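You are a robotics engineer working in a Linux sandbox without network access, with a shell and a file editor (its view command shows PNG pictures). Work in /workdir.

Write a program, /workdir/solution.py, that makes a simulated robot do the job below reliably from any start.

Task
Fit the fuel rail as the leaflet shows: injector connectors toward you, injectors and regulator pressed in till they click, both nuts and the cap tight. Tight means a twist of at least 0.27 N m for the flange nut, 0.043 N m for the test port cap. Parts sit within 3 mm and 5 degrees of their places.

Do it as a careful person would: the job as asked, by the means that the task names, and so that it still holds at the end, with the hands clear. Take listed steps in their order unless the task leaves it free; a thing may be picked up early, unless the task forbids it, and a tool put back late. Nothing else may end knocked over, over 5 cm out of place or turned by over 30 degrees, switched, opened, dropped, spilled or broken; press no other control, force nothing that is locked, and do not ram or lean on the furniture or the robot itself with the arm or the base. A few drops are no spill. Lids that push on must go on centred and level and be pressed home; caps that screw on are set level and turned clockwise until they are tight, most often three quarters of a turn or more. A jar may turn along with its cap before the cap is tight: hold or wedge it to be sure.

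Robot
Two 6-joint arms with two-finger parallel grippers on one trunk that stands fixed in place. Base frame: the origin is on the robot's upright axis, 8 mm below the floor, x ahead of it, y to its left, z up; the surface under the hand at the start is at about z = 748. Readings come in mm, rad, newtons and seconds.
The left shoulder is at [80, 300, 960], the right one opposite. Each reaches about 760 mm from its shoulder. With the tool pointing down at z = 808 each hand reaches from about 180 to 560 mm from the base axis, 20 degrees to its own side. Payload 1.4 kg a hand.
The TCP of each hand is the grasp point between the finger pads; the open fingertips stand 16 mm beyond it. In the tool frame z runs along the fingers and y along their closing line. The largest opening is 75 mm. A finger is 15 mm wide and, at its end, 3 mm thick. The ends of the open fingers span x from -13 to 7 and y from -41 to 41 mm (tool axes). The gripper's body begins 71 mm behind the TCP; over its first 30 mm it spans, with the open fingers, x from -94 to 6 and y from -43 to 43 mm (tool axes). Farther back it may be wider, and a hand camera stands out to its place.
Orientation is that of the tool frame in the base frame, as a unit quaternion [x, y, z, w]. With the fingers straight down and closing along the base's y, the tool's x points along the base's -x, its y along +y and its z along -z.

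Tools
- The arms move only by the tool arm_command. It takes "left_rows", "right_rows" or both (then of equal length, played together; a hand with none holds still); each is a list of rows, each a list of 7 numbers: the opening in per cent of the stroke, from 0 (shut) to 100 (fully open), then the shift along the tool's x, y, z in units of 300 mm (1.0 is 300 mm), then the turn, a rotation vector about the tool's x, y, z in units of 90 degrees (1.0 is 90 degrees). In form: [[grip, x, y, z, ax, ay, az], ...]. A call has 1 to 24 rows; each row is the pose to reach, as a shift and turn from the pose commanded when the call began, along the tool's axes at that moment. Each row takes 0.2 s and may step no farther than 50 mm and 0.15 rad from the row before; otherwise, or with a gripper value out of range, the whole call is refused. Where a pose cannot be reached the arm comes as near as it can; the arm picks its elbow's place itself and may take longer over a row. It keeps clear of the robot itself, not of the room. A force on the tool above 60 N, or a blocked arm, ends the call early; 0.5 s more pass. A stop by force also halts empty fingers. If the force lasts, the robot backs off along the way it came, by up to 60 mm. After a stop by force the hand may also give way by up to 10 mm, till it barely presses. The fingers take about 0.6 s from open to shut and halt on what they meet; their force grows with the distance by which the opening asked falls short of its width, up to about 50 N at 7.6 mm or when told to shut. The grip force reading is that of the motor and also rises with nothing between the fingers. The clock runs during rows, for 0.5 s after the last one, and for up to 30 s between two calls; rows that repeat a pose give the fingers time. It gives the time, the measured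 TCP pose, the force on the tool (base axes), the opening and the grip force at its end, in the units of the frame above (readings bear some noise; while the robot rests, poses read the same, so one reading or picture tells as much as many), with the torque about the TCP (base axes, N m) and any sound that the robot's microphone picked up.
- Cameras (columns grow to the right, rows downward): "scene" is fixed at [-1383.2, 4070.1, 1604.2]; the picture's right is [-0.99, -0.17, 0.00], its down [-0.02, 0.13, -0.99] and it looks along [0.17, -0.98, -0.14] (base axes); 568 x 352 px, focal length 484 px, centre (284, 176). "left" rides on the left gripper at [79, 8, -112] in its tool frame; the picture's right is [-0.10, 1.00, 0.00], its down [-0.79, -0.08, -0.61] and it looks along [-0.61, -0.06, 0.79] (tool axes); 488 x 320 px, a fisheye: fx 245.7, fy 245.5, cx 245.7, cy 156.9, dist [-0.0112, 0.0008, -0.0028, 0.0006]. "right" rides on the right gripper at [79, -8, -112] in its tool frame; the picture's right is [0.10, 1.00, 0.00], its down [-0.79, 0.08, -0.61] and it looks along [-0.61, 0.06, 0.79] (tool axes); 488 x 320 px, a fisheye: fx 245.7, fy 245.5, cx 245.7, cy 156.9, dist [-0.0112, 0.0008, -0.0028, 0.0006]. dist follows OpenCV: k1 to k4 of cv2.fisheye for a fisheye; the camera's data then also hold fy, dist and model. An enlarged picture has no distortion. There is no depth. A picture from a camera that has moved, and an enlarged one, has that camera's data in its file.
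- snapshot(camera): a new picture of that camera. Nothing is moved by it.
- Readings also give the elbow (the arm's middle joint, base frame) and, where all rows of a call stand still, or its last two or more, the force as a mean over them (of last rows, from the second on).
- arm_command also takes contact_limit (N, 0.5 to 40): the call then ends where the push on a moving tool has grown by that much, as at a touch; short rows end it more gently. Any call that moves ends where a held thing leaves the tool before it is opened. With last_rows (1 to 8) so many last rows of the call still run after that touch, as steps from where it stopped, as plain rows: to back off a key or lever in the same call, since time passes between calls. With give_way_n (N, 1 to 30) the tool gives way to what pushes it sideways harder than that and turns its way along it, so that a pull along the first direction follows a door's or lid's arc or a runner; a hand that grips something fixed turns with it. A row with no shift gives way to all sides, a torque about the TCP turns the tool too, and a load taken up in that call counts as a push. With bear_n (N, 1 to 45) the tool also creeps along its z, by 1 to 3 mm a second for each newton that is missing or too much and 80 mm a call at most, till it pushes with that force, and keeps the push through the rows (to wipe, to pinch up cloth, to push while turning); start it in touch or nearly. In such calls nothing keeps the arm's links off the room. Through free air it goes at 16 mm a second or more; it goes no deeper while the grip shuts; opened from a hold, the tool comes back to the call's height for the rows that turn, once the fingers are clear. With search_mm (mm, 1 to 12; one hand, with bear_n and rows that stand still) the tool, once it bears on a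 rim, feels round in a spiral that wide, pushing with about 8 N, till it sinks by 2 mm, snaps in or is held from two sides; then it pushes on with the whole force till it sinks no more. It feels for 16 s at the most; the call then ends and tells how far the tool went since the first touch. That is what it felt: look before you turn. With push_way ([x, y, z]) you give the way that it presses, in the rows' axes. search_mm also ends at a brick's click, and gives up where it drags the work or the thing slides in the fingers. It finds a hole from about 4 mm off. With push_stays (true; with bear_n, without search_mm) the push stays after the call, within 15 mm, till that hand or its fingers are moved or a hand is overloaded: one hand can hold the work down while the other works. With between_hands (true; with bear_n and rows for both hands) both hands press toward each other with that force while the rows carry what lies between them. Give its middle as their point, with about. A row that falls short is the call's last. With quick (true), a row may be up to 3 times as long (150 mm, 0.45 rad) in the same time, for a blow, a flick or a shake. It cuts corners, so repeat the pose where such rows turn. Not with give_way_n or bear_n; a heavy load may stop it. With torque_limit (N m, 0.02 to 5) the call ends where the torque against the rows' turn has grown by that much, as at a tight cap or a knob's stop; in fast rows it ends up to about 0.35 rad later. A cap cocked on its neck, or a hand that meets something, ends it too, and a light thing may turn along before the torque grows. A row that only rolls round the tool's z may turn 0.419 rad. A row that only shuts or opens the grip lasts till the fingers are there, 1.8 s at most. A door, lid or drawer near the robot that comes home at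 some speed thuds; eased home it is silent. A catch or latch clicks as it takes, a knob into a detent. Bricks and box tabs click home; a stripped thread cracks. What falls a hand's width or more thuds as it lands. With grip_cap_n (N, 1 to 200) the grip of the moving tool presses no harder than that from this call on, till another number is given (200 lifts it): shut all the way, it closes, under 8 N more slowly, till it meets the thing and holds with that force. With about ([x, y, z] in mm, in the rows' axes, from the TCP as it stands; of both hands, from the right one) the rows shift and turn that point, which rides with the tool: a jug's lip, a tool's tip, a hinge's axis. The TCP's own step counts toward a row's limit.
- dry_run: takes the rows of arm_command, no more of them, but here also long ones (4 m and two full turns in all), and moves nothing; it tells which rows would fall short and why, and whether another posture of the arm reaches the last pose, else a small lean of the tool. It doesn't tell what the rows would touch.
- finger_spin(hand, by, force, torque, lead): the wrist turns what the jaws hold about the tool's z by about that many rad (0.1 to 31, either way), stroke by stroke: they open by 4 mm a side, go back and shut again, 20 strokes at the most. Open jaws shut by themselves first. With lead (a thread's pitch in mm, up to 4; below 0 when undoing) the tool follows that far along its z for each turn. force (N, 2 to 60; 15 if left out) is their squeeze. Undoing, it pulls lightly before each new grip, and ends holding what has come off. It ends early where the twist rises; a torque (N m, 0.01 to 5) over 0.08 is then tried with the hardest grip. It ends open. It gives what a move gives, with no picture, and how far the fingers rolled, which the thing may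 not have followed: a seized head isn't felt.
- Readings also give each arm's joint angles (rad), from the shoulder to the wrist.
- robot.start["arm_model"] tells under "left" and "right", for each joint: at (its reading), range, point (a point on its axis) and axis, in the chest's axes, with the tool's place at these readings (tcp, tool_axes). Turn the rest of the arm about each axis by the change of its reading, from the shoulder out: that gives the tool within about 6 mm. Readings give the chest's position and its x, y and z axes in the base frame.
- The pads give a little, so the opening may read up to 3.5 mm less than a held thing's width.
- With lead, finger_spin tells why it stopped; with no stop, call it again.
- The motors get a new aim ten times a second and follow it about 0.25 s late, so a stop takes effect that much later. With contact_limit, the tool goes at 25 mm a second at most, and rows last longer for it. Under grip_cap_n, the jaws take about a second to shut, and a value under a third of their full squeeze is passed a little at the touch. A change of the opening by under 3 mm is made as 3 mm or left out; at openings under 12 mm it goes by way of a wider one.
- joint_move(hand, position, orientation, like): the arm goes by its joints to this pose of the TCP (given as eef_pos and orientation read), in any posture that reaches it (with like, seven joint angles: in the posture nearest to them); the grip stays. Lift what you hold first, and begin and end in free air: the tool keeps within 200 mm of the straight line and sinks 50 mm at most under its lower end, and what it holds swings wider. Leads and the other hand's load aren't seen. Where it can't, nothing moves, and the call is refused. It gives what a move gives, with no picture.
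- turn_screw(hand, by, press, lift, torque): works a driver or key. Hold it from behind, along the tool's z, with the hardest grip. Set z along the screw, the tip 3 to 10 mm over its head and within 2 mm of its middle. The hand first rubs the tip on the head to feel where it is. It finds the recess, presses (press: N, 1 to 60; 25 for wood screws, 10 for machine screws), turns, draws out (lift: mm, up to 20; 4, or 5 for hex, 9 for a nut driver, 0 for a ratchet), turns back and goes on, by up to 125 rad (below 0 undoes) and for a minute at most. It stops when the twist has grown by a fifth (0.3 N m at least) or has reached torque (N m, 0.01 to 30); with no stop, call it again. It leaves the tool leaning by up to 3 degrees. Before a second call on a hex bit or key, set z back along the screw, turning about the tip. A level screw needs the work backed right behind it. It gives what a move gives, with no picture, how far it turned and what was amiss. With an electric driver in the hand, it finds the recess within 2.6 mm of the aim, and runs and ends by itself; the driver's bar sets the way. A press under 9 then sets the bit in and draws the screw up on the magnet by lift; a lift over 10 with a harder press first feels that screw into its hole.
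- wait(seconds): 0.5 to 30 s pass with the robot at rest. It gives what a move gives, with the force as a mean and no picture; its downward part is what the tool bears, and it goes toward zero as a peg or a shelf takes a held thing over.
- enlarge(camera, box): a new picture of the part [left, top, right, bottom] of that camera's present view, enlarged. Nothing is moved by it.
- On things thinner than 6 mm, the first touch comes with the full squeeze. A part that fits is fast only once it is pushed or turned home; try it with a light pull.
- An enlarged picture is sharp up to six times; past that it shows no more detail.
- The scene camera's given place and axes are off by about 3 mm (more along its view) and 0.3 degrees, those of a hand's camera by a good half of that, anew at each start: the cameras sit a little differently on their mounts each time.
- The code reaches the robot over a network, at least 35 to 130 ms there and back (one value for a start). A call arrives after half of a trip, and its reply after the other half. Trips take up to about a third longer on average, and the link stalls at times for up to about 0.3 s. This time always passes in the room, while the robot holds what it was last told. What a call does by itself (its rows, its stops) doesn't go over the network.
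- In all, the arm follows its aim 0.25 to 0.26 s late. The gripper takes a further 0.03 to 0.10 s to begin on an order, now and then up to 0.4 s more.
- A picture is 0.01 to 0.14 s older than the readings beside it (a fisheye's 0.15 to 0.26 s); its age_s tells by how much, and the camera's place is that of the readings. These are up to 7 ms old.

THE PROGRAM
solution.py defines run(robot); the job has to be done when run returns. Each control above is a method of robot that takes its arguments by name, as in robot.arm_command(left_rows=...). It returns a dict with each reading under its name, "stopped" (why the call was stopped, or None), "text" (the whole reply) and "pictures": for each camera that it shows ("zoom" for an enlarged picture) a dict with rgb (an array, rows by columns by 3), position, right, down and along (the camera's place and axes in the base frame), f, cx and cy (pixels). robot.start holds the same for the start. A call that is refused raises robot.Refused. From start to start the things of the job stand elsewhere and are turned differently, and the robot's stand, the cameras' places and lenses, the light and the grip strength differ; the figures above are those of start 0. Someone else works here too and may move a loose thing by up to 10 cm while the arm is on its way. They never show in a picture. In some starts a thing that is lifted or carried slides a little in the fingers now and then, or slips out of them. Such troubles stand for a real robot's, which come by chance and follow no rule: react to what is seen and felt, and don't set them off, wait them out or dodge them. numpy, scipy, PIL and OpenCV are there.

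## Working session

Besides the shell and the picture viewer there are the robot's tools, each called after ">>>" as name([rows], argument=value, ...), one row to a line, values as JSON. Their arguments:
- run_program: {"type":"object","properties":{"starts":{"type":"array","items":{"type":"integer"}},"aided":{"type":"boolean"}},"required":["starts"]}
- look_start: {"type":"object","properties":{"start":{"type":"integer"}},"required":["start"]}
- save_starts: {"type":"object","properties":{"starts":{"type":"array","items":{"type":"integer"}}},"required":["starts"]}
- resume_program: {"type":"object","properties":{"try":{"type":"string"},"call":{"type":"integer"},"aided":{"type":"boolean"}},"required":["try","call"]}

Start 0 reads:
t: 0.0
left_eef_pos: [400.2, 302.2, 885.0]
left_orientation: [0.003, 1.0, 0.004, 0.004]
left_force: [-1.0, 0.8, 0.2]
left_wrist_torque: [0.0, 0.0, -0.03]
left_width: 74.9
left_grip_force: 0.1
left_joint angles: [-0.002, 0.469, 0.0, 1.62, 1.042, 1.58, -0.007]
left_elbow: [200.0, 300.1, 1195.0]
right_eef_pos: [399.9, -301.3, 884.6]
right_orientation: [-0.006, 1.0, -0.004, 0.004]
right_force: [-0.5, -0.4, -0.3]
right_wrist_torque: [-0.02, -0.03, -0.01]
right_width: 74.9
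right_grip_force: 0.0
right_joint angles: [0.002, 0.471, 0.0, 1.621, 1.042, 1.58, -0.01]
right_elbow: [200.0, -300.0, 1195.0]
chest position: [0.1, -0.0, 960.2]
chest axes: [[1.0, 0.0, 0.0], [0.0, 1.0, 0.0], [0.0, 0.0, 1.0]]
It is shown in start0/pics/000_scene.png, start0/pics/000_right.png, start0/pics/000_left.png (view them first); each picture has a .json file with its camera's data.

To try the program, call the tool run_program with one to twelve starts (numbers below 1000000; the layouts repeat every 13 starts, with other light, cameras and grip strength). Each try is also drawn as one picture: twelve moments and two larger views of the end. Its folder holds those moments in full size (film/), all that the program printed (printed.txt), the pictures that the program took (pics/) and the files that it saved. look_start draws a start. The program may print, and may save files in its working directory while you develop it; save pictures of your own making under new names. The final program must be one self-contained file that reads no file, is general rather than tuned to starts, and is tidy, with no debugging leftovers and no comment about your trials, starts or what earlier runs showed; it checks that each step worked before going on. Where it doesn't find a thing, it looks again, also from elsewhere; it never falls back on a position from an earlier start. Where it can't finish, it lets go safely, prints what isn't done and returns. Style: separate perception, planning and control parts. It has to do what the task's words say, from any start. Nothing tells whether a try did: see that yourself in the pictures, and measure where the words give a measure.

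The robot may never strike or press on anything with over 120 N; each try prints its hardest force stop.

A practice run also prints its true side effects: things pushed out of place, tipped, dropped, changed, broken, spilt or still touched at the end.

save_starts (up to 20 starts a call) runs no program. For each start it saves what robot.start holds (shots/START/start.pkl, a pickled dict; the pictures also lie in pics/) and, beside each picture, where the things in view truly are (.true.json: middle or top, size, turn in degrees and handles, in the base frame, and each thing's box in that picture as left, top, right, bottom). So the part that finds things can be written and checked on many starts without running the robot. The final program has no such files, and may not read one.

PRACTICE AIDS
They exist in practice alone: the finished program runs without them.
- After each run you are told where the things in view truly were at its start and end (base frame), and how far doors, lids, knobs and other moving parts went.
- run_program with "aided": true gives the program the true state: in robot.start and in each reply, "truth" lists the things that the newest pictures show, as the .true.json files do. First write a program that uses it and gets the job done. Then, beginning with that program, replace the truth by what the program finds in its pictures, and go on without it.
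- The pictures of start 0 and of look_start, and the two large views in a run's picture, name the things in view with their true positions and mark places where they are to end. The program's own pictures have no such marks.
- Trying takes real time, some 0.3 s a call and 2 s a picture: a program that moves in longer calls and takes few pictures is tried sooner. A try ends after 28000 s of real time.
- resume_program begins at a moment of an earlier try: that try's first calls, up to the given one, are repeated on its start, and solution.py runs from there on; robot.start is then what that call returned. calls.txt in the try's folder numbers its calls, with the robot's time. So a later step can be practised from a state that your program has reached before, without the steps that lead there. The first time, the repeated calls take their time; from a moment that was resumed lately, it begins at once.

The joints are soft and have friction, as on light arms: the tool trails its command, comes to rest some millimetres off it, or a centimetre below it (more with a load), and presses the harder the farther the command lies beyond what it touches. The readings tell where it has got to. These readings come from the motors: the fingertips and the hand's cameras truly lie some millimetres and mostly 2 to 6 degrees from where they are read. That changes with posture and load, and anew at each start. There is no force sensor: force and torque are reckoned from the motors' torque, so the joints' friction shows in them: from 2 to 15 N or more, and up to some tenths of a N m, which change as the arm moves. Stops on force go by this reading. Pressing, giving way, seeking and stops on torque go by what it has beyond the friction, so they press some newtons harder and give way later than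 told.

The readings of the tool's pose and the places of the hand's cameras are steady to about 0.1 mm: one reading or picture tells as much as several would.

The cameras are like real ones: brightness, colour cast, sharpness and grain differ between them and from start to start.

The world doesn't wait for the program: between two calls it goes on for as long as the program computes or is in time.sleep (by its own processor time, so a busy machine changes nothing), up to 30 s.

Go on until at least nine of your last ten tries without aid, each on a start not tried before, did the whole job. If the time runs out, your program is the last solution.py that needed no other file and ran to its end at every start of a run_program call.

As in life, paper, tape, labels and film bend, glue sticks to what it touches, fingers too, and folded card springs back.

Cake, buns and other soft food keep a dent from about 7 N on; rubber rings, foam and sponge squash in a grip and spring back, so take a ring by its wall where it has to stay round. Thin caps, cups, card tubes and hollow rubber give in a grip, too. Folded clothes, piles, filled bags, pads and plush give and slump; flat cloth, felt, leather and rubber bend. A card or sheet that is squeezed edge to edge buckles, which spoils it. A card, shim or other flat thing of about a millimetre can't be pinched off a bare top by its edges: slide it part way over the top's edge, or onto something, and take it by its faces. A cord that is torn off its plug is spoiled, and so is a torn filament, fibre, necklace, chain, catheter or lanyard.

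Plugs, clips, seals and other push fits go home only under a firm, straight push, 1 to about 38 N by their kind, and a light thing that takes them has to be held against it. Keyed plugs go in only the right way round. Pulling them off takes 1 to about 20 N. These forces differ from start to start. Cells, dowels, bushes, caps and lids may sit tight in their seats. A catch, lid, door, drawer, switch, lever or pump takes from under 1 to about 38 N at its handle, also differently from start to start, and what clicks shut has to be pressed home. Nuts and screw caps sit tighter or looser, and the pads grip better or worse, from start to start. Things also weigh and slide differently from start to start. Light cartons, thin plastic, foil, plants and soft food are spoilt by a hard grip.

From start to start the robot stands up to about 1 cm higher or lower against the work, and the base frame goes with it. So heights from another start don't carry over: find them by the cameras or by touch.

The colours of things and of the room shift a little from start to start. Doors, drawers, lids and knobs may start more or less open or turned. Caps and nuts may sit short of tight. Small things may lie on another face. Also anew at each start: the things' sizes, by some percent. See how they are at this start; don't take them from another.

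```bash
cd /workdir; ls -laR . | head -50; for f in start0/pics/*.json; do echo $f; cat $f; echo; done; nproc; free -g; python3 -c "import cv2, scipy, numpy; print(cv2.__version__, scipy.__version__, numpy.__version__)"
```

```text
.:
total 16
drwxr-xr-x  4 agent agent 4096 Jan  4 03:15 .
drwxr-xr-x 22 root  root  4096 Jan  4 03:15 ..
drwxr-xr-x  2 agent agent 4096 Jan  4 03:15 pics
drwxr-xr-x  3 agent agent 4096 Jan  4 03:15 start0

./pics:
total 8
drwxr-xr-x 2 agent agent 4096 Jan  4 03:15 .
drwxr-xr-x 4 agent agent 4096 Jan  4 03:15 ..

./start0:
total 12
drwxr-xr-x 3 agent agent 4096 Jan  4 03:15 .
drwxr-xr-x 4 agent agent 4096 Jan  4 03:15 ..
drwxr-xr-x 2 agent agent 4096 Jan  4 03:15 pics

./start0/pics:
total 844
drwxr-xr-x 2 agent agent   4096 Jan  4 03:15 .
drwxr-xr-x 3 agent agent   4096 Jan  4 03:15 ..
-rw-r--r-- 1 agent agent    271 Jan  1  1970 000_left.json
-rw-r--r-- 1 agent agent 246854 Jan  1  1970 000_left.png
-rw-r--r-- 1 agent agent    273 Jan  1  1970 000_right.json
-rw-r--r-- 1 agent agent 272754 Jan  1  1970 000_right.png
-rw-r--r-- 1 agent agent    198 Jan  1  1970 000_scene.json
-rw-r--r-- 1 agent agent 317414 Jan  1  1970 000_scene.png
start0/pics/000_left.json
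{"position": [319.4, 307.9, 997.0], "right": [0.1025, 0.9947, 0.0089], "down": [0.7814, -0.086, 0.618], "along": [0.6155, -0.0564, -0.7861], "f": 245.7, "cx": 245.7, "cy": 156.9, "fy": 245.5, "dist": [-0.0112, 0.0008, -0.0028, 0.0006], "model": "fisheye", "age_s": 0.207}
start0/pics/000_right.json
{"position": [319.9, -307.7, 997.5], "right": [-0.1105, 0.9938, -0.0104], "down": [0.7816, 0.0933, 0.6168], "along": [0.614, 0.0601, -0.7871], "f": 245.7, "cx": 245.7, "cy": 156.9, "fy": 245.5, "dist": [-0.0112, 0.0008, -0.0028, 0.0006], "model": "fisheye", "age_s": 0.175}
start0/pics/000_scene.json
{"position": [-1383.2, 4070.1, 1604.2], "right": [-0.9858, -0.1681, 0.0], "down": [-0.0229, 0.1341, -0.9907], "along": [0.1665, -0.9766, -0.136], "f": 483.6, "cx": 284.0, "cy": 176.0, "age_s": 0.13}
2
               total        used        free      shared  buff/cache   available
Mem:               3           0           3           0           0           3
Swap:              0           0           0
4.12.0 1.16.1 2.3.5
```

View /workdir/start0/pics/000_scene.png

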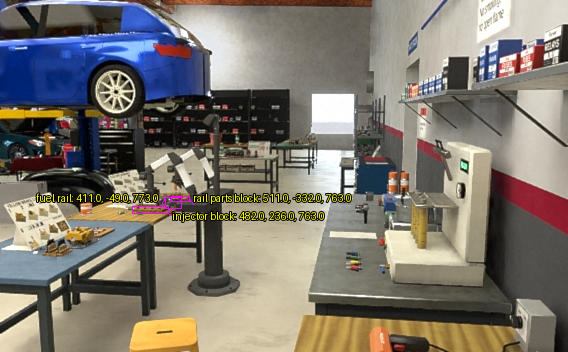

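View /workdir/start0/pics/000_right.png

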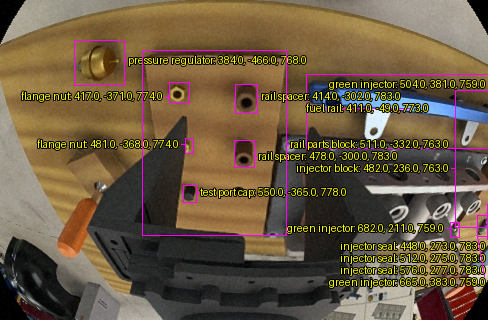

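View /workdir/start0/pics/000_left.png

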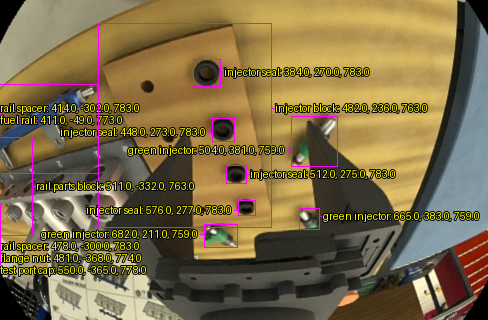

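>>> save_starts(starts=[0,1,2,3,4,5,6,7,8,9,10,11,12])

```text
shots/0: start.pkl, pics/000_scene.true.json, pics/000_right.true.json, pics/000_left.true.json
shots/1: start.pkl, pics/000_scene.true.json, pics/000_right.true.json, pics/000_left.true.json
shots/2: start.pkl, pics/000_scene.true.json, pics/000_right.true.json, pics/000_left.true.json
shots/3: start.pkl, pics/000_scene.true.json, pics/000_right.true.json, pics/000_left.true.json
shots/4: start.pkl, pics/000_scene.true.json, pics/000_right.true.json, pics/000_left.true.json
shots/5: start.pkl, pics/000_scene.true.json, pics/000_right.true.json, pics/000_left.true.json
shots/6: start.pkl, pics/000_scene.true.json, pics/000_right.true.json, pics/000_left.true.json
shots/7: start.pkl, pics/000_scene.true.json, pics/000_right.true.json, pics/000_left.true.json
shots/8: start.pkl, pics/000_scene.true.json, pics/000_right.true.json, pics/000_left.true.json
shots/9: start.pkl, pics/000_scene.true.json, pics/000_right.true.json, pics/000_left.true.json
shots/10: start.pkl, pics/000_scene.true.json, pics/000_right.true.json, pics/000_left.true.json
shots/11: start.pkl, pics/000_scene.true.json, pics/000_right.true.json, pics/000_left.true.json
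shots/12: start.pkl, pics/000_scene.true.json, pics/000_right.true.json, pics/000_left.true.json
```

>>> look_start(start=1)

```text
t: 0.0
left_eef_pos: [308.5, 298.7, 1022.0]
left_orientation: [0.006, 1.0, -0.004, 0.004]
left_force: [-0.6, -0.3, -0.9]
left_wrist_torque: [-0.03, 0.01, 0.0]
left_width: 75.1
left_grip_force: 0.1
left_joint angles: [0.002, 0.084, 0.0, 1.571, 1.48, 1.562, -0.01]
left_elbow: [102.0, 300.1, 1223.0]
right_eef_pos: [274.8, -284.2, 1024.0]
right_orientation: [-0.003, 1.0, 0.004, 0.003]
right_force: [-0.1, -0.2, 0.1]
right_wrist_torque: [0.0, -0.01, -0.02]
right_width: 75.1
right_grip_force: 0.0
right_joint angles: [0.058, -0.044, 0.0, 1.693, 1.485, 1.564, 0.051]
right_elbow: [69.0, -299.0, 1223.9]
chest position: [-0.1, -0.1, 960.0]
chest axes: [[1.0, 0.0005, 0.0], [-0.0005, 1.0, 0.0], [0.0, 0.0, 1.0]]
pictures: runs/002_start1/pics/000_scene.png, runs/002_start1/pics/000_right.png, runs/002_start1/pics/000_left.png
```

```bash
cd /workdir; ls -R shots/0 runs; for f in shots/0/pics/*.true.json; do echo $f; cat $f; echo; done; python3 -c "
import pickle
d=pickle.load(open('shots/0/start.pkl','rb'))
for k,v in d.items():
    if k=='pictures':
        for c,p in v.items(): print(c,{kk:(vv if kk!='rgb' else vv.shape) for kk,vv in p.items()})
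    else: print(k,v)
"
```

```text
runs:
002_start1

runs/002_start1:
pics

runs/002_start1/pics:
000_left.json
000_left.png
000_right.json
000_right.png
000_scene.json
000_scene.png

shots/0:
pics
start.pkl

shots/0/pics:
000_left.json
000_left.png
000_left.true.json
000_right.json
000_right.png
000_right.true.json
000_scene.json
000_scene.png
000_scene.true.json
shots/0/pics/000_left.true.json
{"time_s": 0.0, "things": [{"name": "injector seal", "centre": [384.0, 270.0, 783.0], "size": [24.0, 24.0, 11.0], "yaw": -88.0, "tilt": 0, "foot_top_z": [777.0, 788.0], "box": [193, 59, 220, 86]}, {"name": "injector seal", "centre": [448.0, 273.0, 783.0], "size": [24.0, 24.0, 11.0], "yaw": -88.0, "tilt": 0, "foot_top_z": [777.0, 788.0], "box": [212, 118, 234, 141]}, {"name": "injector seal", "centre": [512.0, 275.0, 783.0], "size": [24.0, 24.0, 11.0], "yaw": -88.0, "tilt": 0, "foot_top_z": [777.0, 788.0], "box": [226, 165, 246, 183]}, {"name": "injector seal", "centre": [576.0, 277.0, 783.0], "size": [24.0, 24.0, 11.0], "yaw": -88.0, "tilt": 0, "foot_top_z": [777.0, 788.0], "box": [238, 200, 255, 215]}, {"name": "fuel rail", "centre": [411.0, -49.0, 773.0], "size": [383.0, 69.0, 49.0], "yaw": -85.0, "tilt": 0, "foot_top_z": [748.0, 798.0], "box": [-26, 84, 98, 173]}, {"name": "rail spacer", "centre": [414.0, -302.0, 783.0], "size": [19.0, 19.0, 27.0], "yaw": -87.0, "tilt": 0, "foot_top_z": [770.0, 797.0], "box": [-28, 160, -22, 173]}, {"name": "rail spacer", "centre": [478.0, -300.0, 783.0], "size": [19.0, 19.0, 27.0], "yaw": -87.0, "tilt": 0, "foot_top_z": [770.0, 797.0], "box": [-19, 180, -6, 197]}, {"name": "green injector", "centre": [504.0, 381.0, 759.0], "size": [22.0, 40.0, 79.0], "yaw": 49.0, "tilt": 90, "foot_top_z": [747.0, 771.0], "box": [291, 116, 337, 166]}, {"name":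 "green injector", "centre": [665.0, 383.0, 759.0], "size": [22.0, 40.0, 79.0], "yaw": 112.0, "tilt": 90, "foot_top_z": [747.0, 771.0], "box": [299, 208, 319, 229]}, {"name": "green injector", "centre": [682.0, 211.0, 759.0], "size": [22.0, 40.0, 79.0], "yaw": -63.0, "tilt": 90, "foot_top_z": [747.0, 771.0], "box": [204, 224, 237, 247]}, {"name": "flange nut", "centre": [417.0, -371.0, 774.0], "size": [19.0, 19.0, 9.0], "yaw": -87.0, "tilt": 0, "foot_top_z": [770.0, 779.0]}, {"name": "flange nut", "centre": [481.0, -368.0, 774.0], "size": [19.0, 19.0, 9.0], "yaw": -87.0, "tilt": 0, "foot_top_z": [770.0, 779.0], "box": [-22, 184, -17, 192]}, {"name": "pressure regulator", "centre": [384.0, -466.0, 768.0], "size": [40.0, 40.0, 57.0], "yaw": 94.0, "tilt": 90, "foot_top_z": [748.0, 788.0]}, {"name": "test port cap", "centre": [550.0, -365.0, 778.0], "size": [15.0, 15.0, 17.0], "yaw": -87.0, "tilt": 0, "foot_top_z": [770.0, 787.0], "box": [-8, 203, 0, 214]}, {"name": "injector block", "centre": [482.0, 236.0, 763.0], "size": [139.0, 267.0, 29.0], "yaw": -88.0, "tilt": 0, "foot_top_z": [748.0, 777.0], "box": [98, 23, 271, 227]}, {"name": "rail parts block", "centre": [511.0, -332.0, 763.0], "size": [139.0, 267.0, 30.0], "yaw": -87.0, "tilt": 0, "foot_top_z": [748.0, 778.0], "box": [-28, 137, 32, 235]}]}
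shots/0/pics/000_right.true.json
{"time_s": 0.0, "things": [{"name": "injector seal", "centre": [384.0, 270.0, 783.0], "size": [24.0, 24.0, 11.0], "yaw": -88.0, "tilt": 0, "foot_top_z": [777.0, 788.0]}, {"name": "injector seal", "centre": [448.0, 273.0, 783.0], "size": [24.0, 24.0, 11.0], "yaw": -88.0, "tilt": 0, "foot_top_z": [777.0, 788.0], "box": [515, 160, 520, 171]}, {"name": "injector seal", "centre": [512.0, 275.0, 783.0], "size": [24.0, 24.0, 11.0], "yaw": -88.0, "tilt": 0, "foot_top_z": [777.0, 788.0], "box": [501, 182, 510, 194]}, {"name": "injector seal", "centre": [576.0, 277.0, 783.0], "size": [24.0, 24.0, 11.0], "yaw": -88.0, "tilt": 0, "foot_top_z": [777.0, 788.0], "box": [487, 204, 496, 215]}, {"name": "fuel rail", "centre": [411.0, -49.0, 773.0], "size": [383.0, 69.0, 49.0], "yaw": -85.0, "tilt": 0, "foot_top_z": [748.0, 798.0], "box": [306, 74, 513, 148]}, {"name": "rail spacer", "centre": [414.0, -302.0, 783.0], "size": [19.0, 19.0, 27.0], "yaw": -87.0, "tilt": 0, "foot_top_z": [770.0, 797.0], "box": [235, 84, 257, 113]}, {"name": "rail spacer", "centre": [478.0, -300.0, 783.0], "size": [19.0, 19.0, 27.0], "yaw": -87.0, "tilt": 0, "foot_top_z": [770.0, 797.0], "box": [234, 140, 254, 167]}, {"name": "green injector", "centre": [504.0, 381.0, 759.0], "size": [22.0, 40.0, 79.0], "yaw": 49.0, "tilt": 90, "foot_top_z": [747.0, 771.0], "box": [509, 171, 519, 190]}, {"name": "green injector", "centre": [665.0, 383.0, 759.0], "size": [22.0, 40.0, 79.0], "yaw": 112.0, "tilt": 90, "foot_top_z": [747.0, 771.0], "box": [477, 215, 492, 236]}, {"name": "green injector", "centre": [682.0, 211.0, 759.0], "size": [22.0, 40.0, 79.0], "yaw": -63.0, "tilt": 90, "foot_top_z": [747.0, 771.0], "box": [450, 222, 459, 237]}, {"name": "flange nut", "centre": [417.0, -371.0, 774.0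], "size": [19.0, 19.0, 9.0], "yaw": -87.0, "tilt": 0, "foot_top_z": [770.0, 779.0], "box": [169, 82, 189, 102]}, {"name": "flange nut", "centre": [481.0, -368.0, 774.0], "size": [19.0, 19.0, 9.0], "yaw": -87.0, "tilt": 0, "foot_top_z": [770.0, 779.0], "box": [185, 138, 193, 153]}, {"name": "pressure regulator", "centre": [384.0, -466.0, 768.0], "size": [40.0, 40.0, 57.0], "yaw": 94.0, "tilt": 90, "foot_top_z": [748.0, 788.0], "box": [74, 40, 124, 85]}, {"name": "test port cap", "centre": [550.0, -365.0, 778.0], "size": [15.0, 15.0, 17.0], "yaw": -87.0, "tilt": 0, "foot_top_z": [770.0, 787.0], "box": [183, 185, 196, 202]}, {"name": "injector block", "centre": [482.0, 236.0, 763.0], "size": [139.0, 267.0, 29.0], "yaw": -88.0, "tilt": 0, "foot_top_z": [748.0, 777.0], "box": [455, 90, 517, 227]}, {"name": "rail parts block", "centre": [511.0, -332.0, 763.0], "size": [139.0, 267.0, 30.0], "yaw": -87.0, "tilt": 0, "foot_top_z": [748.0, 778.0], "box": [142, 50, 286, 235]}]}
shots/0/pics/000_scene.true.json
{"time_s": 0.0, "things": [{"name": "injector seal", "centre": [384.0, 270.0, 783.0], "size": [24.0, 24.0, 11.0], "yaw": -88.0, "tilt": 0, "foot_top_z": [777.0, 788.0]}, {"name": "injector seal", "centre": [448.0, 273.0, 783.0], "size": [24.0, 24.0, 11.0], "yaw": -88.0, "tilt": 0, "foot_top_z": [777.0, 788.0]}, {"name": "injector seal", "centre": [512.0, 275.0, 783.0], "size": [24.0, 24.0, 11.0], "yaw": -88.0, "tilt": 0, "foot_top_z": [777.0, 788.0]}, {"name": "injector seal", "centre": [576.0, 277.0, 783.0], "size": [24.0, 24.0, 11.0], "yaw": -88.0, "tilt": 0, "foot_top_z": [777.0, 788.0]}, {"name": "fuel rail", "centre": [411.0, -49.0, 773.0], "size": [383.0, 69.0, 49.0], "yaw": -85.0, "tilt": 0, "foot_top_z": [748.0, 798.0], "box": [165, 197, 181, 208]}, {"name": "rail spacer",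 "centre": [414.0, -302.0, 783.0], "size": [19.0, 19.0, 27.0], "yaw": -87.0, "tilt": 0, "foot_top_z": [770.0, 797.0]}, {"name": "rail spacer", "centre": [478.0, -300.0, 783.0], "size": [19.0, 19.0, 27.0], "yaw": -87.0, "tilt": 0, "foot_top_z": [770.0, 797.0]}, {"name": "green injector", "centre": [504.0, 381.0, 759.0], "size": [22.0, 40.0, 79.0], "yaw": 49.0, "tilt": 90, "foot_top_z": [747.0, 771.0]}, {"name": "green injector", "centre": [665.0, 383.0, 759.0], "size": [22.0, 40.0, 79.0], "yaw": 112.0, "tilt": 90, "foot_top_z": [747.0, 771.0]}, {"name": "green injector", "centre": [682.0, 211.0, 759.0], "size": [22.0, 40.0, 79.0], "yaw": -63.0, "tilt": 90, "foot_top_z": [747.0, 771.0]}, {"name": "flange nut", "centre": [417.0, -371.0, 774.0], "size": [19.0, 19.0, 9.0], "yaw": -87.0, "tilt": 0, "foot_top_z": [770.0, 779.0]}, {"name": "flange nut", "centre": [481.0, -368.0, 774.0], "size": [19.0, 19.0, 9.0], "yaw": -87.0, "tilt": 0, "foot_top_z": [770.0, 779.0]}, {"name": "pressure regulator", "centre": [384.0, -466.0, 768.0], "size": [40.0, 40.0, 57.0], "yaw": 94.0, "tilt": 90, "foot_top_z": [748.0, 788.0]}, {"name": "test port cap", "centre": [550.0, -365.0, 778.0], "size": [15.0, 15.0, 17.0], "yaw": -87.0, "tilt": 0, "foot_top_z": [770.0, 787.0]}, {"name": "injector block", "centre": [482.0, 236.0, 763.0], "size": [139.0, 267.0, 29.0], "yaw": -88.0, "tilt": 0, "foot_top_z": [748.0, 777.0], "box": [132, 206, 168, 213]}, {"name": "rail parts block", "centre": [511.0, -332.0, 763.0], "size": [139.0, 267.0, 30.0], "yaw": -87.0, "tilt": 0, "foot_top_z": [748.0, 778.0], "box": [171, 196, 189, 201]}]}
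stopped None
text t: 0.0
left_eef_pos: [400.2, 302.2, 885.0]
left_orientation: [0.003, 1.0, 0.004, 0.004]
left_force: [-1.0, 0.8, 0.2]
left_wrist_torque: [0.0, 0.0, -0.03]
left_width: 74.9
left_grip_force: 0.1
left_joint angles: [-0.002, 0.469, 0.0, 1.62, 1.042, 1.58, -0.007]
left_elbow: [200.0, 300.1, 1195.0]
right_eef_pos: [399.9, -301.3, 884.6]
right_orientation: [-0.006, 1.0, -0.004, 0.004]
right_force: [-0.5, -0.4, -0.3]
right_wrist_torque: [-0.02, -0.03, -0.01]
right_width: 74.9
right_grip_force: 0.0
right_joint angles: [0.002, 0.471, 0.0, 1.621, 1.042, 1.58, -0.01]
right_elbow: [200.0, -300.0, 1195.0]
chest position: [0.1, -0.0, 960.2]
chest axes: [[1.0, 0.0, 0.0], [0.0, 1.0, 0.0], [0.0, 0.0, 1.0]]
t 0.0
left_eef_pos [400.2, 302.2, 885.0]
left_orientation [0.003, 1.0, 0.004, 0.004]
left_force [-1.0, 0.8, 0.2]
left_wrist_torque [0.0, 0.0, -0.03]
left_width 74.9
left_grip_force 0.1
left_joint angles [-0.002, 0.469, 0.0, 1.62, 1.042, 1.58, -0.007]
left_elbow [200.0, 300.1, 1195.0]
right_eef_pos [399.9, -301.3, 884.6]
right_orientation [-0.006, 1.0, -0.004, 0.004]
right_force [-0.5, -0.4, -0.3]
right_wrist_torque [-0.02, -0.03, -0.01]
right_width 74.9
right_grip_force 0.0
right_joint angles [0.002, 0.471, 0.0, 1.621, 1.042, 1.58, -0.01]
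right_elbow [200.0, -300.0, 1195.0]
chest position [0.1, -0.0, 960.2]
chest axes [[1.0, 0.0, 0.0], [0.0, 1.0, 0.0], [0.0, 0.0, 1.0]]
scene {'position': array([-1383.2,  4070.1,  1604.2]), 'right': array([-0.9858, -0.1681,  0.    ]), 'down': array([-0.0229,  0.1341, -0.9907]), 'along': array([ 0.1665, -0.9766, -0.136 ]), 'f': 483.6, 'cx': 284.0, 'cy': 176.0, 'age_s': 0.13, 'rgb': (352, 568, 3)}
right {'position': array([ 319.9, -307.7,  997.5]), 'right': array([-0.1105,  0.9938, -0.0104]), 'down': array([0.7816, 0.0933, 0.6168]), 'along': array([ 0.614 ,  0.0601, -0.7871]), 'f': 245.7, 'cx': 245.7, 'cy': 156.9, 'fy': 245.5, 'dist': array([-0.0112,  0.0008, -0.0028,  0.0006]), 'model': 'fisheye', 'age_s': 0.175, 'rgb': (320, 488, 3)}
left {'position': array([319.4, 307.9, 997. ]), 'right': array([0.1025, 0.9947, 0.0089]), 'down': array([ 0.7814, -0.086 ,  0.618 ]), 'along': array([ 0.6155, -0.0564, -0.7861]), 'f': 245.7, 'cx': 245.7, 'cy': 156.9, 'fy': 245.5, 'dist': array([-0.0112,  0.0008, -0.0028,  0.0006]), 'model': 'fisheye', 'age_s': 0.207, 'rgb': (320, 488, 3)}
arm_model {'left': {'at': [-0.00105, 0.47037, 0.0, 1.62036, 1.04249, 1.57952, -0.00681], 'range': [[-2.58309, 3.01942], [-1.53589, 2.05949], [0.0, 0.0], [0.03491, 3.05433], [-1.53589, 1.53589], [0.03491, 3.10669], [-2.05949, 2.05949]], 'point': [[60.0, 300.0, -40.9], [80.0, 300.0, 0.0], [80.0, 300.0, 0.0], [199.6, 300.1, 235.3], [442.1, 300.4, 165.7], [482.2, 300.4, 92.0], [443.0, 300.7, 56.4]], 'axis': [[0.0, 0.0, -1.0], [-0.001, 1.0, 0.0], [0.0, 0.0, 0.0], [-0.001, 1.0, 0.0], [-0.001, 1.0, 0.0], [1.0, 0.001, 0.0085], [-0.0085, -0.0087, 0.9999]], 'slides': [False, False, False, False, False, False, False], 'tcp': [400.1, 302.1, -75.0], 'tool_axes': [[-0.9999, 0.0059, -0.0084], [0.0058, 0.9999, 0.0087], [0.0085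, 0.0087, -0.9999]]}, 'right': {'at': [0.00192, 0.47159, 0.0, 1.62071, 1.04214, 1.58005, -0.01065], 'range': [[-2.58309, 3.01942], [-1.53589, 2.05949], [0.0, 0.0], [0.03491, 3.05433], [-1.53589, 1.53589], [0.03491, 3.10669], [-2.05949, 2.05949]], 'point': [[60.0, -300.0, -40.9], [80.0, -299.9, 0.0], [80.0, -299.9, 0.0], [199.9, -299.7, 235.2], [442.3, -299.3, 165.2], [482.3, -299.2, 91.4], [443.0, -299.6, 55.9]], 'axis': [[0.0, 0.0, 1.0], [-0.0018, 1.0, 0.0], [0.0, 0.0, 0.0], [-0.0018, 1.0, 0.0], [-0.0018, 1.0, 0.0], [-1.0, -0.0018, -0.0072], [0.0072, -0.0092, -0.9999]], 'slides': [False, False, False, False, False, False, False], 'tcp': [400.0, -301.4, -75.4], 'tool_axes': [[-0.9999, -0.0124, -0.0071], [-0.0124, 0.9999, -0.0093], [0.0072, -0.0092, -0.9999]]}}
```

View /workdir/runs/002_start1/pics/000_right.png

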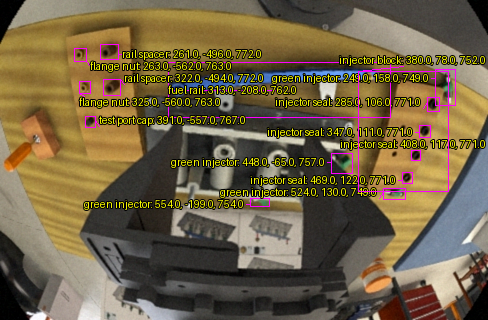

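View /workdir/runs/002_start1/pics/000_left.png

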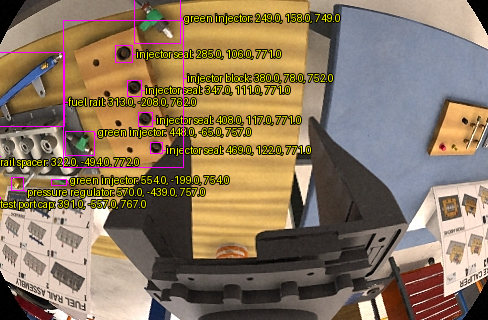

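View /workdir/runs/002_start1/pics/000_scene.png

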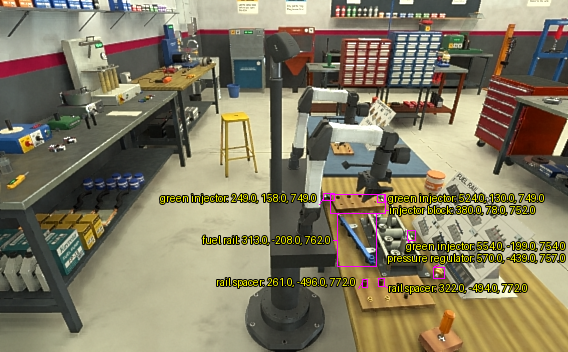

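```bash
cd /workdir; python3 -c "
import json,pickle,numpy as np,cv2
ims=[]
for s in range(13):
    d=pickle.load(open(f'shots/{s}/start.pkl','rb'))
    print('==',s,d['left_eef_pos'],d['right_eef_pos'],np.round(d['pictures']['scene']['position']), d['pictures']['scene']['f'])
    seen={}
    for c in ['scene','left','right']:
        for t in json.load(open(f'shots/{s}/pics/000_{c}.true.json'))['things']:
            seen[(t['name'],tuple(t['centre']))]=t
    for t in seen.values():
        if t['name'] in('injector seal',): continue
        print('  ',t['name'],t['centre'],t['size'],t['yaw'],t['tilt'],t['foot_top_z'])
    ims.append(d['pictures']['scene']['rgb'])
ims+= [np.zeros_like(ims[0])]*3
for k in range(2):
  m=np.vstack([np.hstack(ims[i*3+k*6:i*3+3+k*6]) for i in range(2+k)])
  cv2.imwrite(f'pics/scenes{k}.png',m[...,::-1])
"
```

```text
== 0 [400.2, 302.2, 885.0] [399.9, -301.3, 884.6] [-1383.  4070.  1604.] 483.6
   fuel rail [411.0, -49.0, 773.0] [383.0, 69.0, 49.0] -85.0 0 [748.0, 798.0]
   rail spacer [414.0, -302.0, 783.0] [19.0, 19.0, 27.0] -87.0 0 [770.0, 797.0]
   rail spacer [478.0, -300.0, 783.0] [19.0, 19.0, 27.0] -87.0 0 [770.0, 797.0]
   green injector [504.0, 381.0, 759.0] [22.0, 40.0, 79.0] 49.0 90 [747.0, 771.0]
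   green injector [665.0, 383.0, 759.0] [22.0, 40.0, 79.0] 112.0 90 [747.0, 771.0]
   green injector [682.0, 211.0, 759.0] [22.0, 40.0, 79.0] -63.0 90 [747.0, 771.0]
   flange nut [417.0, -371.0, 774.0] [19.0, 19.0, 9.0] -87.0 0 [770.0, 779.0]
   flange nut [481.0, -368.0, 774.0] [19.0, 19.0, 9.0] -87.0 0 [770.0, 779.0]
   pressure regulator [384.0, -466.0, 768.0] [40.0, 40.0, 57.0] 94.0 90 [748.0, 788.0]
   test port cap [550.0, -365.0, 778.0] [15.0, 15.0, 17.0] -87.0 0 [770.0, 787.0]
   injector block [482.0, 236.0, 763.0] [139.0, 267.0, 29.0] -88.0 0 [748.0, 777.0]
   rail parts block [511.0, -332.0, 763.0] [139.0, 267.0, 30.0] -87.0 0 [748.0, 778.0]
== 1 [308.5, 298.7, 1022.0] [274.8, -284.2, 1024.0] [  -74. -1313.  1635.] 311.0
   fuel rail [313.0, -208.0, 762.0] [367.0, 66.0, 47.0] -79.0 0 [738.0, 786.0]
   rail spacer [261.0, -496.0, 772.0] [18.0, 18.0, 26.0] -88.0 0 [759.0, 785.0]
   rail spacer [322.0, -494.0, 772.0] [18.0, 18.0, 26.0] -88.0 0 [759.0, 785.0]
   green injector [448.0, -65.0, 757.0] [22.0, 38.0, 76.0] 136.0 90 [744.0, 769.0]
   green injector [249.0, 158.0, 749.0] [22.0, 38.0, 76.0] -58.0 90 [737.0, 760.0]
   green injector [554.0, -199.0, 754.0] [22.0, 38.0, 76.0] 13.0 92 [736.0, 772.0]
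   green injector [524.0, 130.0, 749.0] [22.0, 38.0, 76.0] 170.0 90 [737.0, 760.0]
   flange nut [263.0, -562.0, 763.0] [18.0, 18.0, 8.0] -88.0 0 [759.0, 767.0]
   flange nut [325.0, -560.0, 763.0] [18.0, 18.0, 8.0] -88.0 0 [759.0, 767.0]
   pressure regulator [570.0, -439.0, 757.0] [38.0, 38.0, 54.0] -41.0 75 [727.0, 786.0]
   test port cap [391.0, -557.0, 767.0] [14.0, 14.0, 16.0] -88.0 0 [759.0, 775.0]
   injector block [380.0, 78.0, 752.0] [133.0, 256.0, 28.0] -85.0 0 [738.0, 766.0]
== 2 [240.3, 484.9, 1010.8] [263.3, -70.3, 1012.9] [-1137.  3842.  1816.] 483.6
   fuel rail [373.0, 100.0, 755.0] [335.0, 60.0, 43.0] -91.0 0 [734.0, 777.0]
   rail spacer [360.0, -251.0, 764.0] [17.0, 17.0, 24.0] -93.0 0 [752.0, 776.0]
   rail spacer [416.0, -254.0, 764.0] [17.0, 17.0, 24.0] -93.0 0 [752.0, 776.0]
   green injector [461.0, 378.0, 743.0] [20.0, 35.0, 69.0] 166.0 90 [732.0, 754.0]
   green injector [578.0, 91.0, 775.0] [20.0, 35.0, 69.0] 177.0 0 [741.0, 810.0]
   flange nut [357.0, -311.0, 756.0] [16.0, 16.0, 8.0] -93.0 0 [752.0, 760.0]
   flange nut [413.0, -314.0, 756.0] [16.0, 16.0, 8.0] -93.0 0 [752.0, 760.0]
   pressure regulator [495.0, -159.0, 758.0] [35.0, 35.0, 50.0] 164.0 90 [741.0, 776.0]
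   test port cap [473.0, -317.0, 760.0] [13.0, 13.0, 15.0] -93.0 0 [752.0, 767.0]
   rail parts block [442.0, -286.0, 747.0] [122.0, 234.0, 26.0] -93.0 0 [734.0, 760.0]
   nut driver [417.0, -436.0, 802.0] [27.0, 24.0, 122.0] -93.0 0 [741.0, 863.0]
== 3 [260.6, 462.8, 1014.4] [259.9, -87.3, 1014.8] [ -337. -1958.  1916.] 462.2
   fuel rail [395.0, -80.0, 754.0] [356.0, 64.0, 46.0] -95.0 0 [731.0, 777.0]
   rail spacer [345.0, -320.0, 764.0] [18.0, 18.0, 25.0] -91.0 0 [751.0, 776.0]
   rail spacer [404.0, -322.0, 764.0] [18.0, 18.0, 25.0] -91.0 0 [751.0, 776.0]
   green injector [570.0, 87.0, 750.0] [21.0, 37.0, 73.0] -110.0 91 [738.0, 762.0]
   green injector [667.0, 280.0, 741.0] [21.0, 37.0, 73.0] -154.0 90 [730.0, 753.0]
   green injector [288.0, 256.0, 741.0] [21.0, 37.0, 73.0] 179.0 90 [730.0, 753.0]
   green injector [512.0, 333.0, 741.0] [21.0, 37.0, 73.0] -10.0 90 [730.0, 753.0]
   flange nut [343.0, -384.0, 755.0] [18.0, 18.0, 8.0] -91.0 0 [751.0, 760.0]
   flange nut [403.0, -385.0, 755.0] [18.0, 18.0, 8.0] -91.0 0 [751.0, 760.0]
   pressure regulator [469.0, -327.0, 767.0] [37.0, 37.0, 53.0] -91.0 0 [740.0, 793.0]
   test port cap [468.0, -387.0, 759.0] [14.0, 14.0, 16.0] -91.0 0 [751.0, 767.0]
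   rail parts block [433.0, -354.0, 745.0] [129.0, 249.0, 28.0] -91.0 0 [731.0, 759.0]
== 4 [246.6, 115.6, 1033.2] [399.5, -302.2, 884.7] [ 224. -986. 1796.] 260.2
   fuel rail [409.0, -25.0, 770.0] [383.0, 69.0, 49.0] -91.0 0 [745.0, 795.0]
   rail spacer [393.0, -276.0, 780.0] [19.0, 19.0, 27.0] -90.0 0 [767.0, 794.0]
   rail spacer [457.0, -275.0, 780.0] [19.0, 19.0, 27.0] -90.0 0 [767.0, 794.0]
   green injector [317.0, 205.0, 756.0] [22.0, 40.0, 79.0] 159.0 90 [744.0, 768.0]
   green injector [670.0, 118.0, 759.0] [22.0, 40.0, 79.0] 10.0 74 [733.0, 785.0]
   green injector [486.0, 405.0, 756.0] [22.0, 40.0, 79.0] -40.0 90 [744.0, 768.0]
   flange nut [394.0, -344.0, 771.0] [19.0, 19.0, 9.0] -90.0 0 [767.0, 776.0]
   flange nut [458.0, -343.0, 771.0] [19.0, 19.0, 9.0] -90.0 0 [767.0, 776.0]
   pressure regulator [580.0, -206.0, 774.0] [40.0, 40.0, 57.0] -41.0 90 [754.0, 794.0]
   test port cap [527.0, -343.0, 775.0] [15.0, 15.0, 17.0] -90.0 0 [767.0, 784.0]
   rail parts block [489.0, -309.0, 760.0] [139.0, 267.0, 30.0] -90.0 0 [745.0, 775.0]
   nut driver [462.0, -475.0, 823.0] [31.0, 27.0, 139.0] -104.0 0 [754.0, 893.0]
== 5 [251.2, 472.9, 1008.7] [267.2, -447.3, 1009.3] [-1514.  3458.  1816.] 483.6
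   fuel rail [459.0, -45.0, 753.0] [334.0, 60.0, 43.0] 91.0 0 [732.0, 775.0]
   rail spacer [502.0, -302.0, 762.0] [17.0, 17.0, 24.0] -92.0 0 [750.0, 774.0]
   rail spacer [558.0, -304.0, 762.0] [17.0, 17.0, 24.0] -92.0 0 [750.0, 774.0]
   green injector [375.0, -55.0, 741.0] [20.0, 35.0, 69.0] -60.0 90 [730.0, 752.0]
   green injector [699.0, 284.0, 741.0] [20.0, 35.0, 69.0] -1.0 90 [730.0, 752.0]
   green injector [448.0, 344.0, 741.0] [20.0, 35.0, 69.0] -49.0 90 [730.0, 752.0]
   flange nut [499.0, -361.0, 754.0] [16.0, 16.0, 8.0] -92.0 0 [750.0, 758.0]
   flange nut [555.0, -364.0, 754.0] [16.0, 16.0, 8.0] -92.0 0 [750.0, 758.0]
   pressure regulator [616.0, -257.0, 748.0] [35.0, 35.0, 49.0] -105.0 75 [721.0, 775.0]
   test port cap [616.0, -366.0, 758.0] [13.0, 13.0, 15.0] -92.0 0 [750.0, 765.0]
   nut driver [513.0, -484.0, 800.0] [27.0, 23.0, 121.0] -79.0 0 [739.0, 860.0]
   nut driver stand [513.0, -484.0, 747.0] [60.0, 93.0, 32.0] -79.0 0 [732.0, 763.0]
== 6 [268.3, 455.8, 1027.0] [253.0, -106.2, 1027.6] [-1080.  -973.  1861.] 260.0
   fuel rail [352.0, -77.0, 769.0] [340.0, 61.0, 44.0] -94.0 0 [747.0, 791.0]
   rail spacer [446.0, -305.0, 778.0] [17.0, 17.0, 24.0] -100.0 0 [767.0, 790.0]
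   rail spacer [502.0, -315.0, 778.0] [17.0, 17.0, 24.0] -100.0 0 [767.0, 790.0]
   green injector [453.0, 45.0, 758.0] [20.0, 36.0, 70.0] -149.0 96 [744.0, 773.0]
   green injector [513.0, 134.0, 757.0] [20.0, 36.0, 70.0] -127.0 90 [746.0, 768.0]
   green injector [525.0, 344.0, 757.0] [20.0, 36.0, 70.0] 71.0 90 [746.0, 768.0]
   flange nut [435.0, -365.0, 770.0] [17.0, 17.0, 8.0] -100.0 0 [767.0, 774.0]
   flange nut [491.0, -375.0, 770.0] [17.0, 17.0, 8.0] -100.0 0 [767.0, 774.0]
   pressure regulator [686.0, -133.0, 765.0] [35.0, 35.0, 50.0] -23.0 104 [736.0, 793.0]
   test port cap [552.0, -385.0, 774.0] [13.0, 13.0, 15.0] -100.0 0 [767.0, 782.0]
   injector block [514.0, 228.0, 760.0] [124.0, 238.0, 26.0] -93.0 0 [747.0, 773.0]
   rail parts block [524.0, -350.0, 761.0] [124.0, 238.0, 27.0] -100.0 0 [747.0, 774.0]
== 7 [242.8, 483.3, 1021.6] [274.8, -437.3, 1021.6] [ -255. -1096.  2198.] 279.2
   fuel rail [414.0, -12.0, 763.0] [353.0, 63.0, 45.0] -80.0 0 [740.0, 786.0]
   rail spacer [407.0, -294.0, 772.0] [18.0, 18.0, 25.0] -82.0 0 [760.0, 785.0]
   rail spacer [466.0, -285.0, 772.0] [18.0, 18.0, 25.0] -82.0 0 [760.0, 785.0]
   green injector [522.0, 186.0, 750.0] [21.0, 37.0, 73.0] 94.0 90 [739.0, 761.0]
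   green injector [661.0, 174.0, 750.0] [21.0, 37.0, 73.0] -101.0 90 [739.0, 761.0]
   green injector [491.0, 364.0, 750.0] [21.0, 37.0, 73.0] -150.0 90 [739.0, 761.0]
   green injector [381.0, 384.0, 750.0] [21.0, 37.0, 73.0] 116.0 90 [739.0, 761.0]
   flange nut [416.0, -356.0, 764.0] [17.0, 17.0, 8.0] -82.0 0 [760.0, 768.0]
   flange nut [475.0, -348.0, 764.0] [17.0, 17.0, 8.0] -82.0 0 [760.0, 768.0]
   pressure regulator [685.0, -111.0, 758.0] [37.0, 37.0, 52.0] 45.0 75 [730.0, 786.0]
   test port cap [538.0, -339.0, 768.0] [13.0, 13.0, 16.0] -82.0 0 [760.0, 776.0]
   nut driver [548.0, -473.0, 812.0] [29.0, 25.0, 128.0] -88.0 0 [748.0, 876.0]
== 8 [308.3, 301.1, 1019.3] [314.8, -238.7, 1020.3] [ 146. 3262. 1622.] 354.5
   fuel rail [374.0, -123.0, 762.0] [340.0, 61.0, 44.0] -100.0 0 [740.0, 784.0]
   rail spacer [349.0, -365.0, 771.0] [17.0, 17.0, 24.0] -93.0 0 [759.0, 783.0]
   rail spacer [406.0, -368.0, 771.0] [17.0, 17.0, 24.0] -93.0 0 [759.0, 783.0]
   green injector [603.0, 47.0, 751.0] [20.0, 36.0, 70.0] 68.0 93 [738.0, 764.0]
   green injector [434.0, 256.0, 750.0] [20.0, 36.0, 70.0] 165.0 90 [739.0, 761.0]
   green injector [638.0, 229.0, 750.0] [20.0, 36.0, 70.0] 110.0 90 [739.0, 761.0]
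   flange nut [346.0, -426.0, 763.0] [17.0, 17.0, 8.0] -93.0 0 [759.0, 767.0]
   flange nut [403.0, -428.0, 763.0] [17.0, 17.0, 8.0] -93.0 0 [759.0, 767.0]
   pressure regulator [467.0, -374.0, 774.0] [35.0, 35.0, 50.0] -93.0 0 [749.0, 799.0]
   test port cap [465.0, -431.0, 767.0] [13.0, 13.0, 15.0] -93.0 0 [759.0, 775.0]
   rail parts block [433.0, -399.0, 754.0] [123.0, 237.0, 27.0] -93.0 0 [740.0, 767.0]
   injector block [476.0, 137.0, 753.0] [123.0, 237.0, 26.0] -92.0 0 [740.0, 766.0]
== 9 [297.0, 153.0, 1014.5] [281.9, -425.9, 1013.5] [-1970.  2596.  2308.] 427.1
   fuel rail [358.0, 47.0, 757.0] [337.0, 61.0, 43.0] -83.0 0 [735.0, 778.0]
   rail spacer [445.0, -245.0, 766.0] [17.0, 17.0, 24.0] -84.0 0 [754.0, 778.0]
   rail spacer [501.0, -240.0, 766.0] [17.0, 17.0, 24.0] -84.0 0 [754.0, 778.0]
   green injector [289.0, 457.0, 744.0] [20.0, 35.0, 69.0] -169.0 90 [734.0, 755.0]
   green injector [618.0, 209.0, 744.0] [20.0, 35.0, 69.0] -28.0 90 [734.0, 755.0]
   green injector [481.0, 238.0, 745.0] [20.0, 35.0, 69.0] 84.0 84 [730.0, 761.0]
   green injector [354.0, 498.0, 744.0] [20.0, 35.0, 69.0] 124.0 90 [734.0, 755.0]
   flange nut [451.0, -305.0, 758.0] [17.0, 17.0, 8.0] -84.0 0 [754.0, 762.0]
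   flange nut [507.0, -300.0, 758.0] [17.0, 17.0, 8.0] -84.0 0 [754.0, 762.0]
   pressure regulator [565.0, -168.0, 752.0] [35.0, 35.0, 50.0] -54.0 90 [727.0, 776.0]
   test port cap [568.0, -294.0, 761.0] [13.0, 13.0, 15.0] -84.0 0 [754.0, 769.0]
   nut driver [463.0, -421.0, 804.0] [27.0, 24.0, 122.0] -109.0 0 [743.0, 865.0]
== 10 [291.2, 166.4, 1019.7] [268.6, -52.3, 1020.0] [-1023.  2586.  2322.] 314.9
   fuel rail [378.0, -21.0, 756.0] [383.0, 69.0, 49.0] -89.0 0 [731.0, 780.0]
   rail spacer [372.0, -288.0, 766.0] [19.0, 19.0, 27.0] -85.0 0 [752.0, 779.0]
   rail spacer [436.0, -282.0, 766.0] [19.0, 19.0, 27.0] -85.0 0 [752.0, 779.0]
   green injector [431.0, 68.0, 748.0] [22.0, 40.0, 79.0] -176.0 90 [726.0, 769.0]
   green injector [649.0, 144.0, 744.0] [22.0, 40.0, 79.0] 17.0 75 [719.0, 770.0]
   green injector [289.0, 254.0, 742.0] [22.0, 40.0, 79.0] 150.0 90 [729.0, 754.0]
   green injector [490.0, 211.0, 742.0] [22.0, 40.0, 79.0] 61.0 86 [727.0, 758.0]
   flange nut [379.0, -356.0, 757.0] [19.0, 19.0, 9.0] -85.0 0 [752.0, 761.0]
   flange nut [442.0, -350.0, 757.0] [19.0, 19.0, 9.0] -85.0 0 [752.0, 761.0]
   pressure regulator [444.0, -74.0, 759.0] [40.0, 40.0, 57.0] 90.0 90 [740.0, 779.0]
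   test port cap [512.0, -344.0, 761.0] [15.0, 15.0, 17.0] -85.0 0 [752.0, 769.0]
   injector block [467.0, 313.0, 745.0] [139.0, 267.0, 29.0] -92.0 0 [731.0, 760.0]
== 11 [239.8, 485.5, 1022.0] [278.9, -435.8, 1021.9] [   88. -1410.  2035.] 361.7
   fuel rail [409.0, 11.0, 764.0] [348.0, 62.0, 45.0] -73.0 0 [742.0, 787.0]
   rail spacer [444.0, -248.0, 774.0] [17.0, 17.0, 24.0] -92.0 0 [762.0, 786.0]
   rail spacer [502.0, -251.0, 774.0] [17.0, 17.0, 24.0] -92.0 0 [762.0, 786.0]
   green injector [472.0, 254.0, 752.0] [20.0, 36.0, 72.0] 59.0 90 [741.0, 763.0]
   green injector [636.0, 365.0, 752.0] [20.0, 36.0, 72.0] -137.0 90 [741.0, 763.0]
   green injector [649.0, 201.0, 756.0] [20.0, 36.0, 72.0] 28.0 90 [738.0, 774.0]
   flange nut [441.0, -310.0, 765.0] [17.0, 17.0, 8.0] -92.0 0 [762.0, 769.0]
   flange nut [499.0, -313.0, 765.0] [17.0, 17.0, 8.0] -92.0 0 [762.0, 769.0]
   pressure regulator [596.0, -147.0, 768.0] [36.0, 36.0, 51.0] 142.0 90 [750.0, 786.0]
   test port cap [562.0, -315.0, 769.0] [13.0, 13.0, 16.0] -92.0 0 [762.0, 777.0]
   injector block [452.0, 332.0, 755.0] [126.0, 243.0, 26.0] -89.0 0 [742.0, 768.0]
   nut driver [622.0, -448.0, 813.0] [28.0, 24.0, 126.0] -58.0 0 [750.0, 876.0]
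== 12 [239.5, 484.7, 1021.8] [255.2, -100.0, 1021.6] [-1128. -1459.  1890.] 336.8
   fuel rail [405.0, -17.0, 759.0] [375.0, 67.0, 48.0] -85.0 0 [735.0, 783.0]
   rail spacer [424.0, -285.0, 769.0] [19.0, 19.0, 26.0] -85.0 0 [756.0, 782.0]
   rail spacer [487.0, -279.0, 769.0] [19.0, 19.0, 26.0] -85.0 0 [756.0, 782.0]
   green injector [315.0, 30.0, 745.0] [22.0, 39.0, 77.0] 161.0 90 [732.0, 757.0]
   green injector [623.0, 377.0, 745.0] [22.0, 39.0, 77.0] -113.0 90 [733.0, 757.0]
   green injector [505.0, 365.0, 745.0] [22.0, 39.0, 77.0] -91.0 90 [733.0, 757.0]
   green injector [427.0, 400.0, 745.0] [22.0, 39.0, 77.0] -23.0 90 [733.0, 757.0]
   flange nut [430.0, -352.0, 760.0] [18.0, 18.0, 9.0] -85.0 0 [756.0, 764.0]
   flange nut [493.0, -346.0, 760.0] [18.0, 18.0, 9.0] -85.0 0 [756.0, 764.0]
   pressure regulator [599.0, -193.0, 762.0] [39.0, 39.0, 56.0] -109.0 90 [743.0, 782.0]
   test port cap [561.0, -340.0, 764.0] [14.0, 14.0, 17.0] -85.0 0 [756.0, 772.0]
   injector block [471.0, 269.0, 749.0] [136.0, 262.0, 28.0] -85.0 0 [735.0, 763.0]
```

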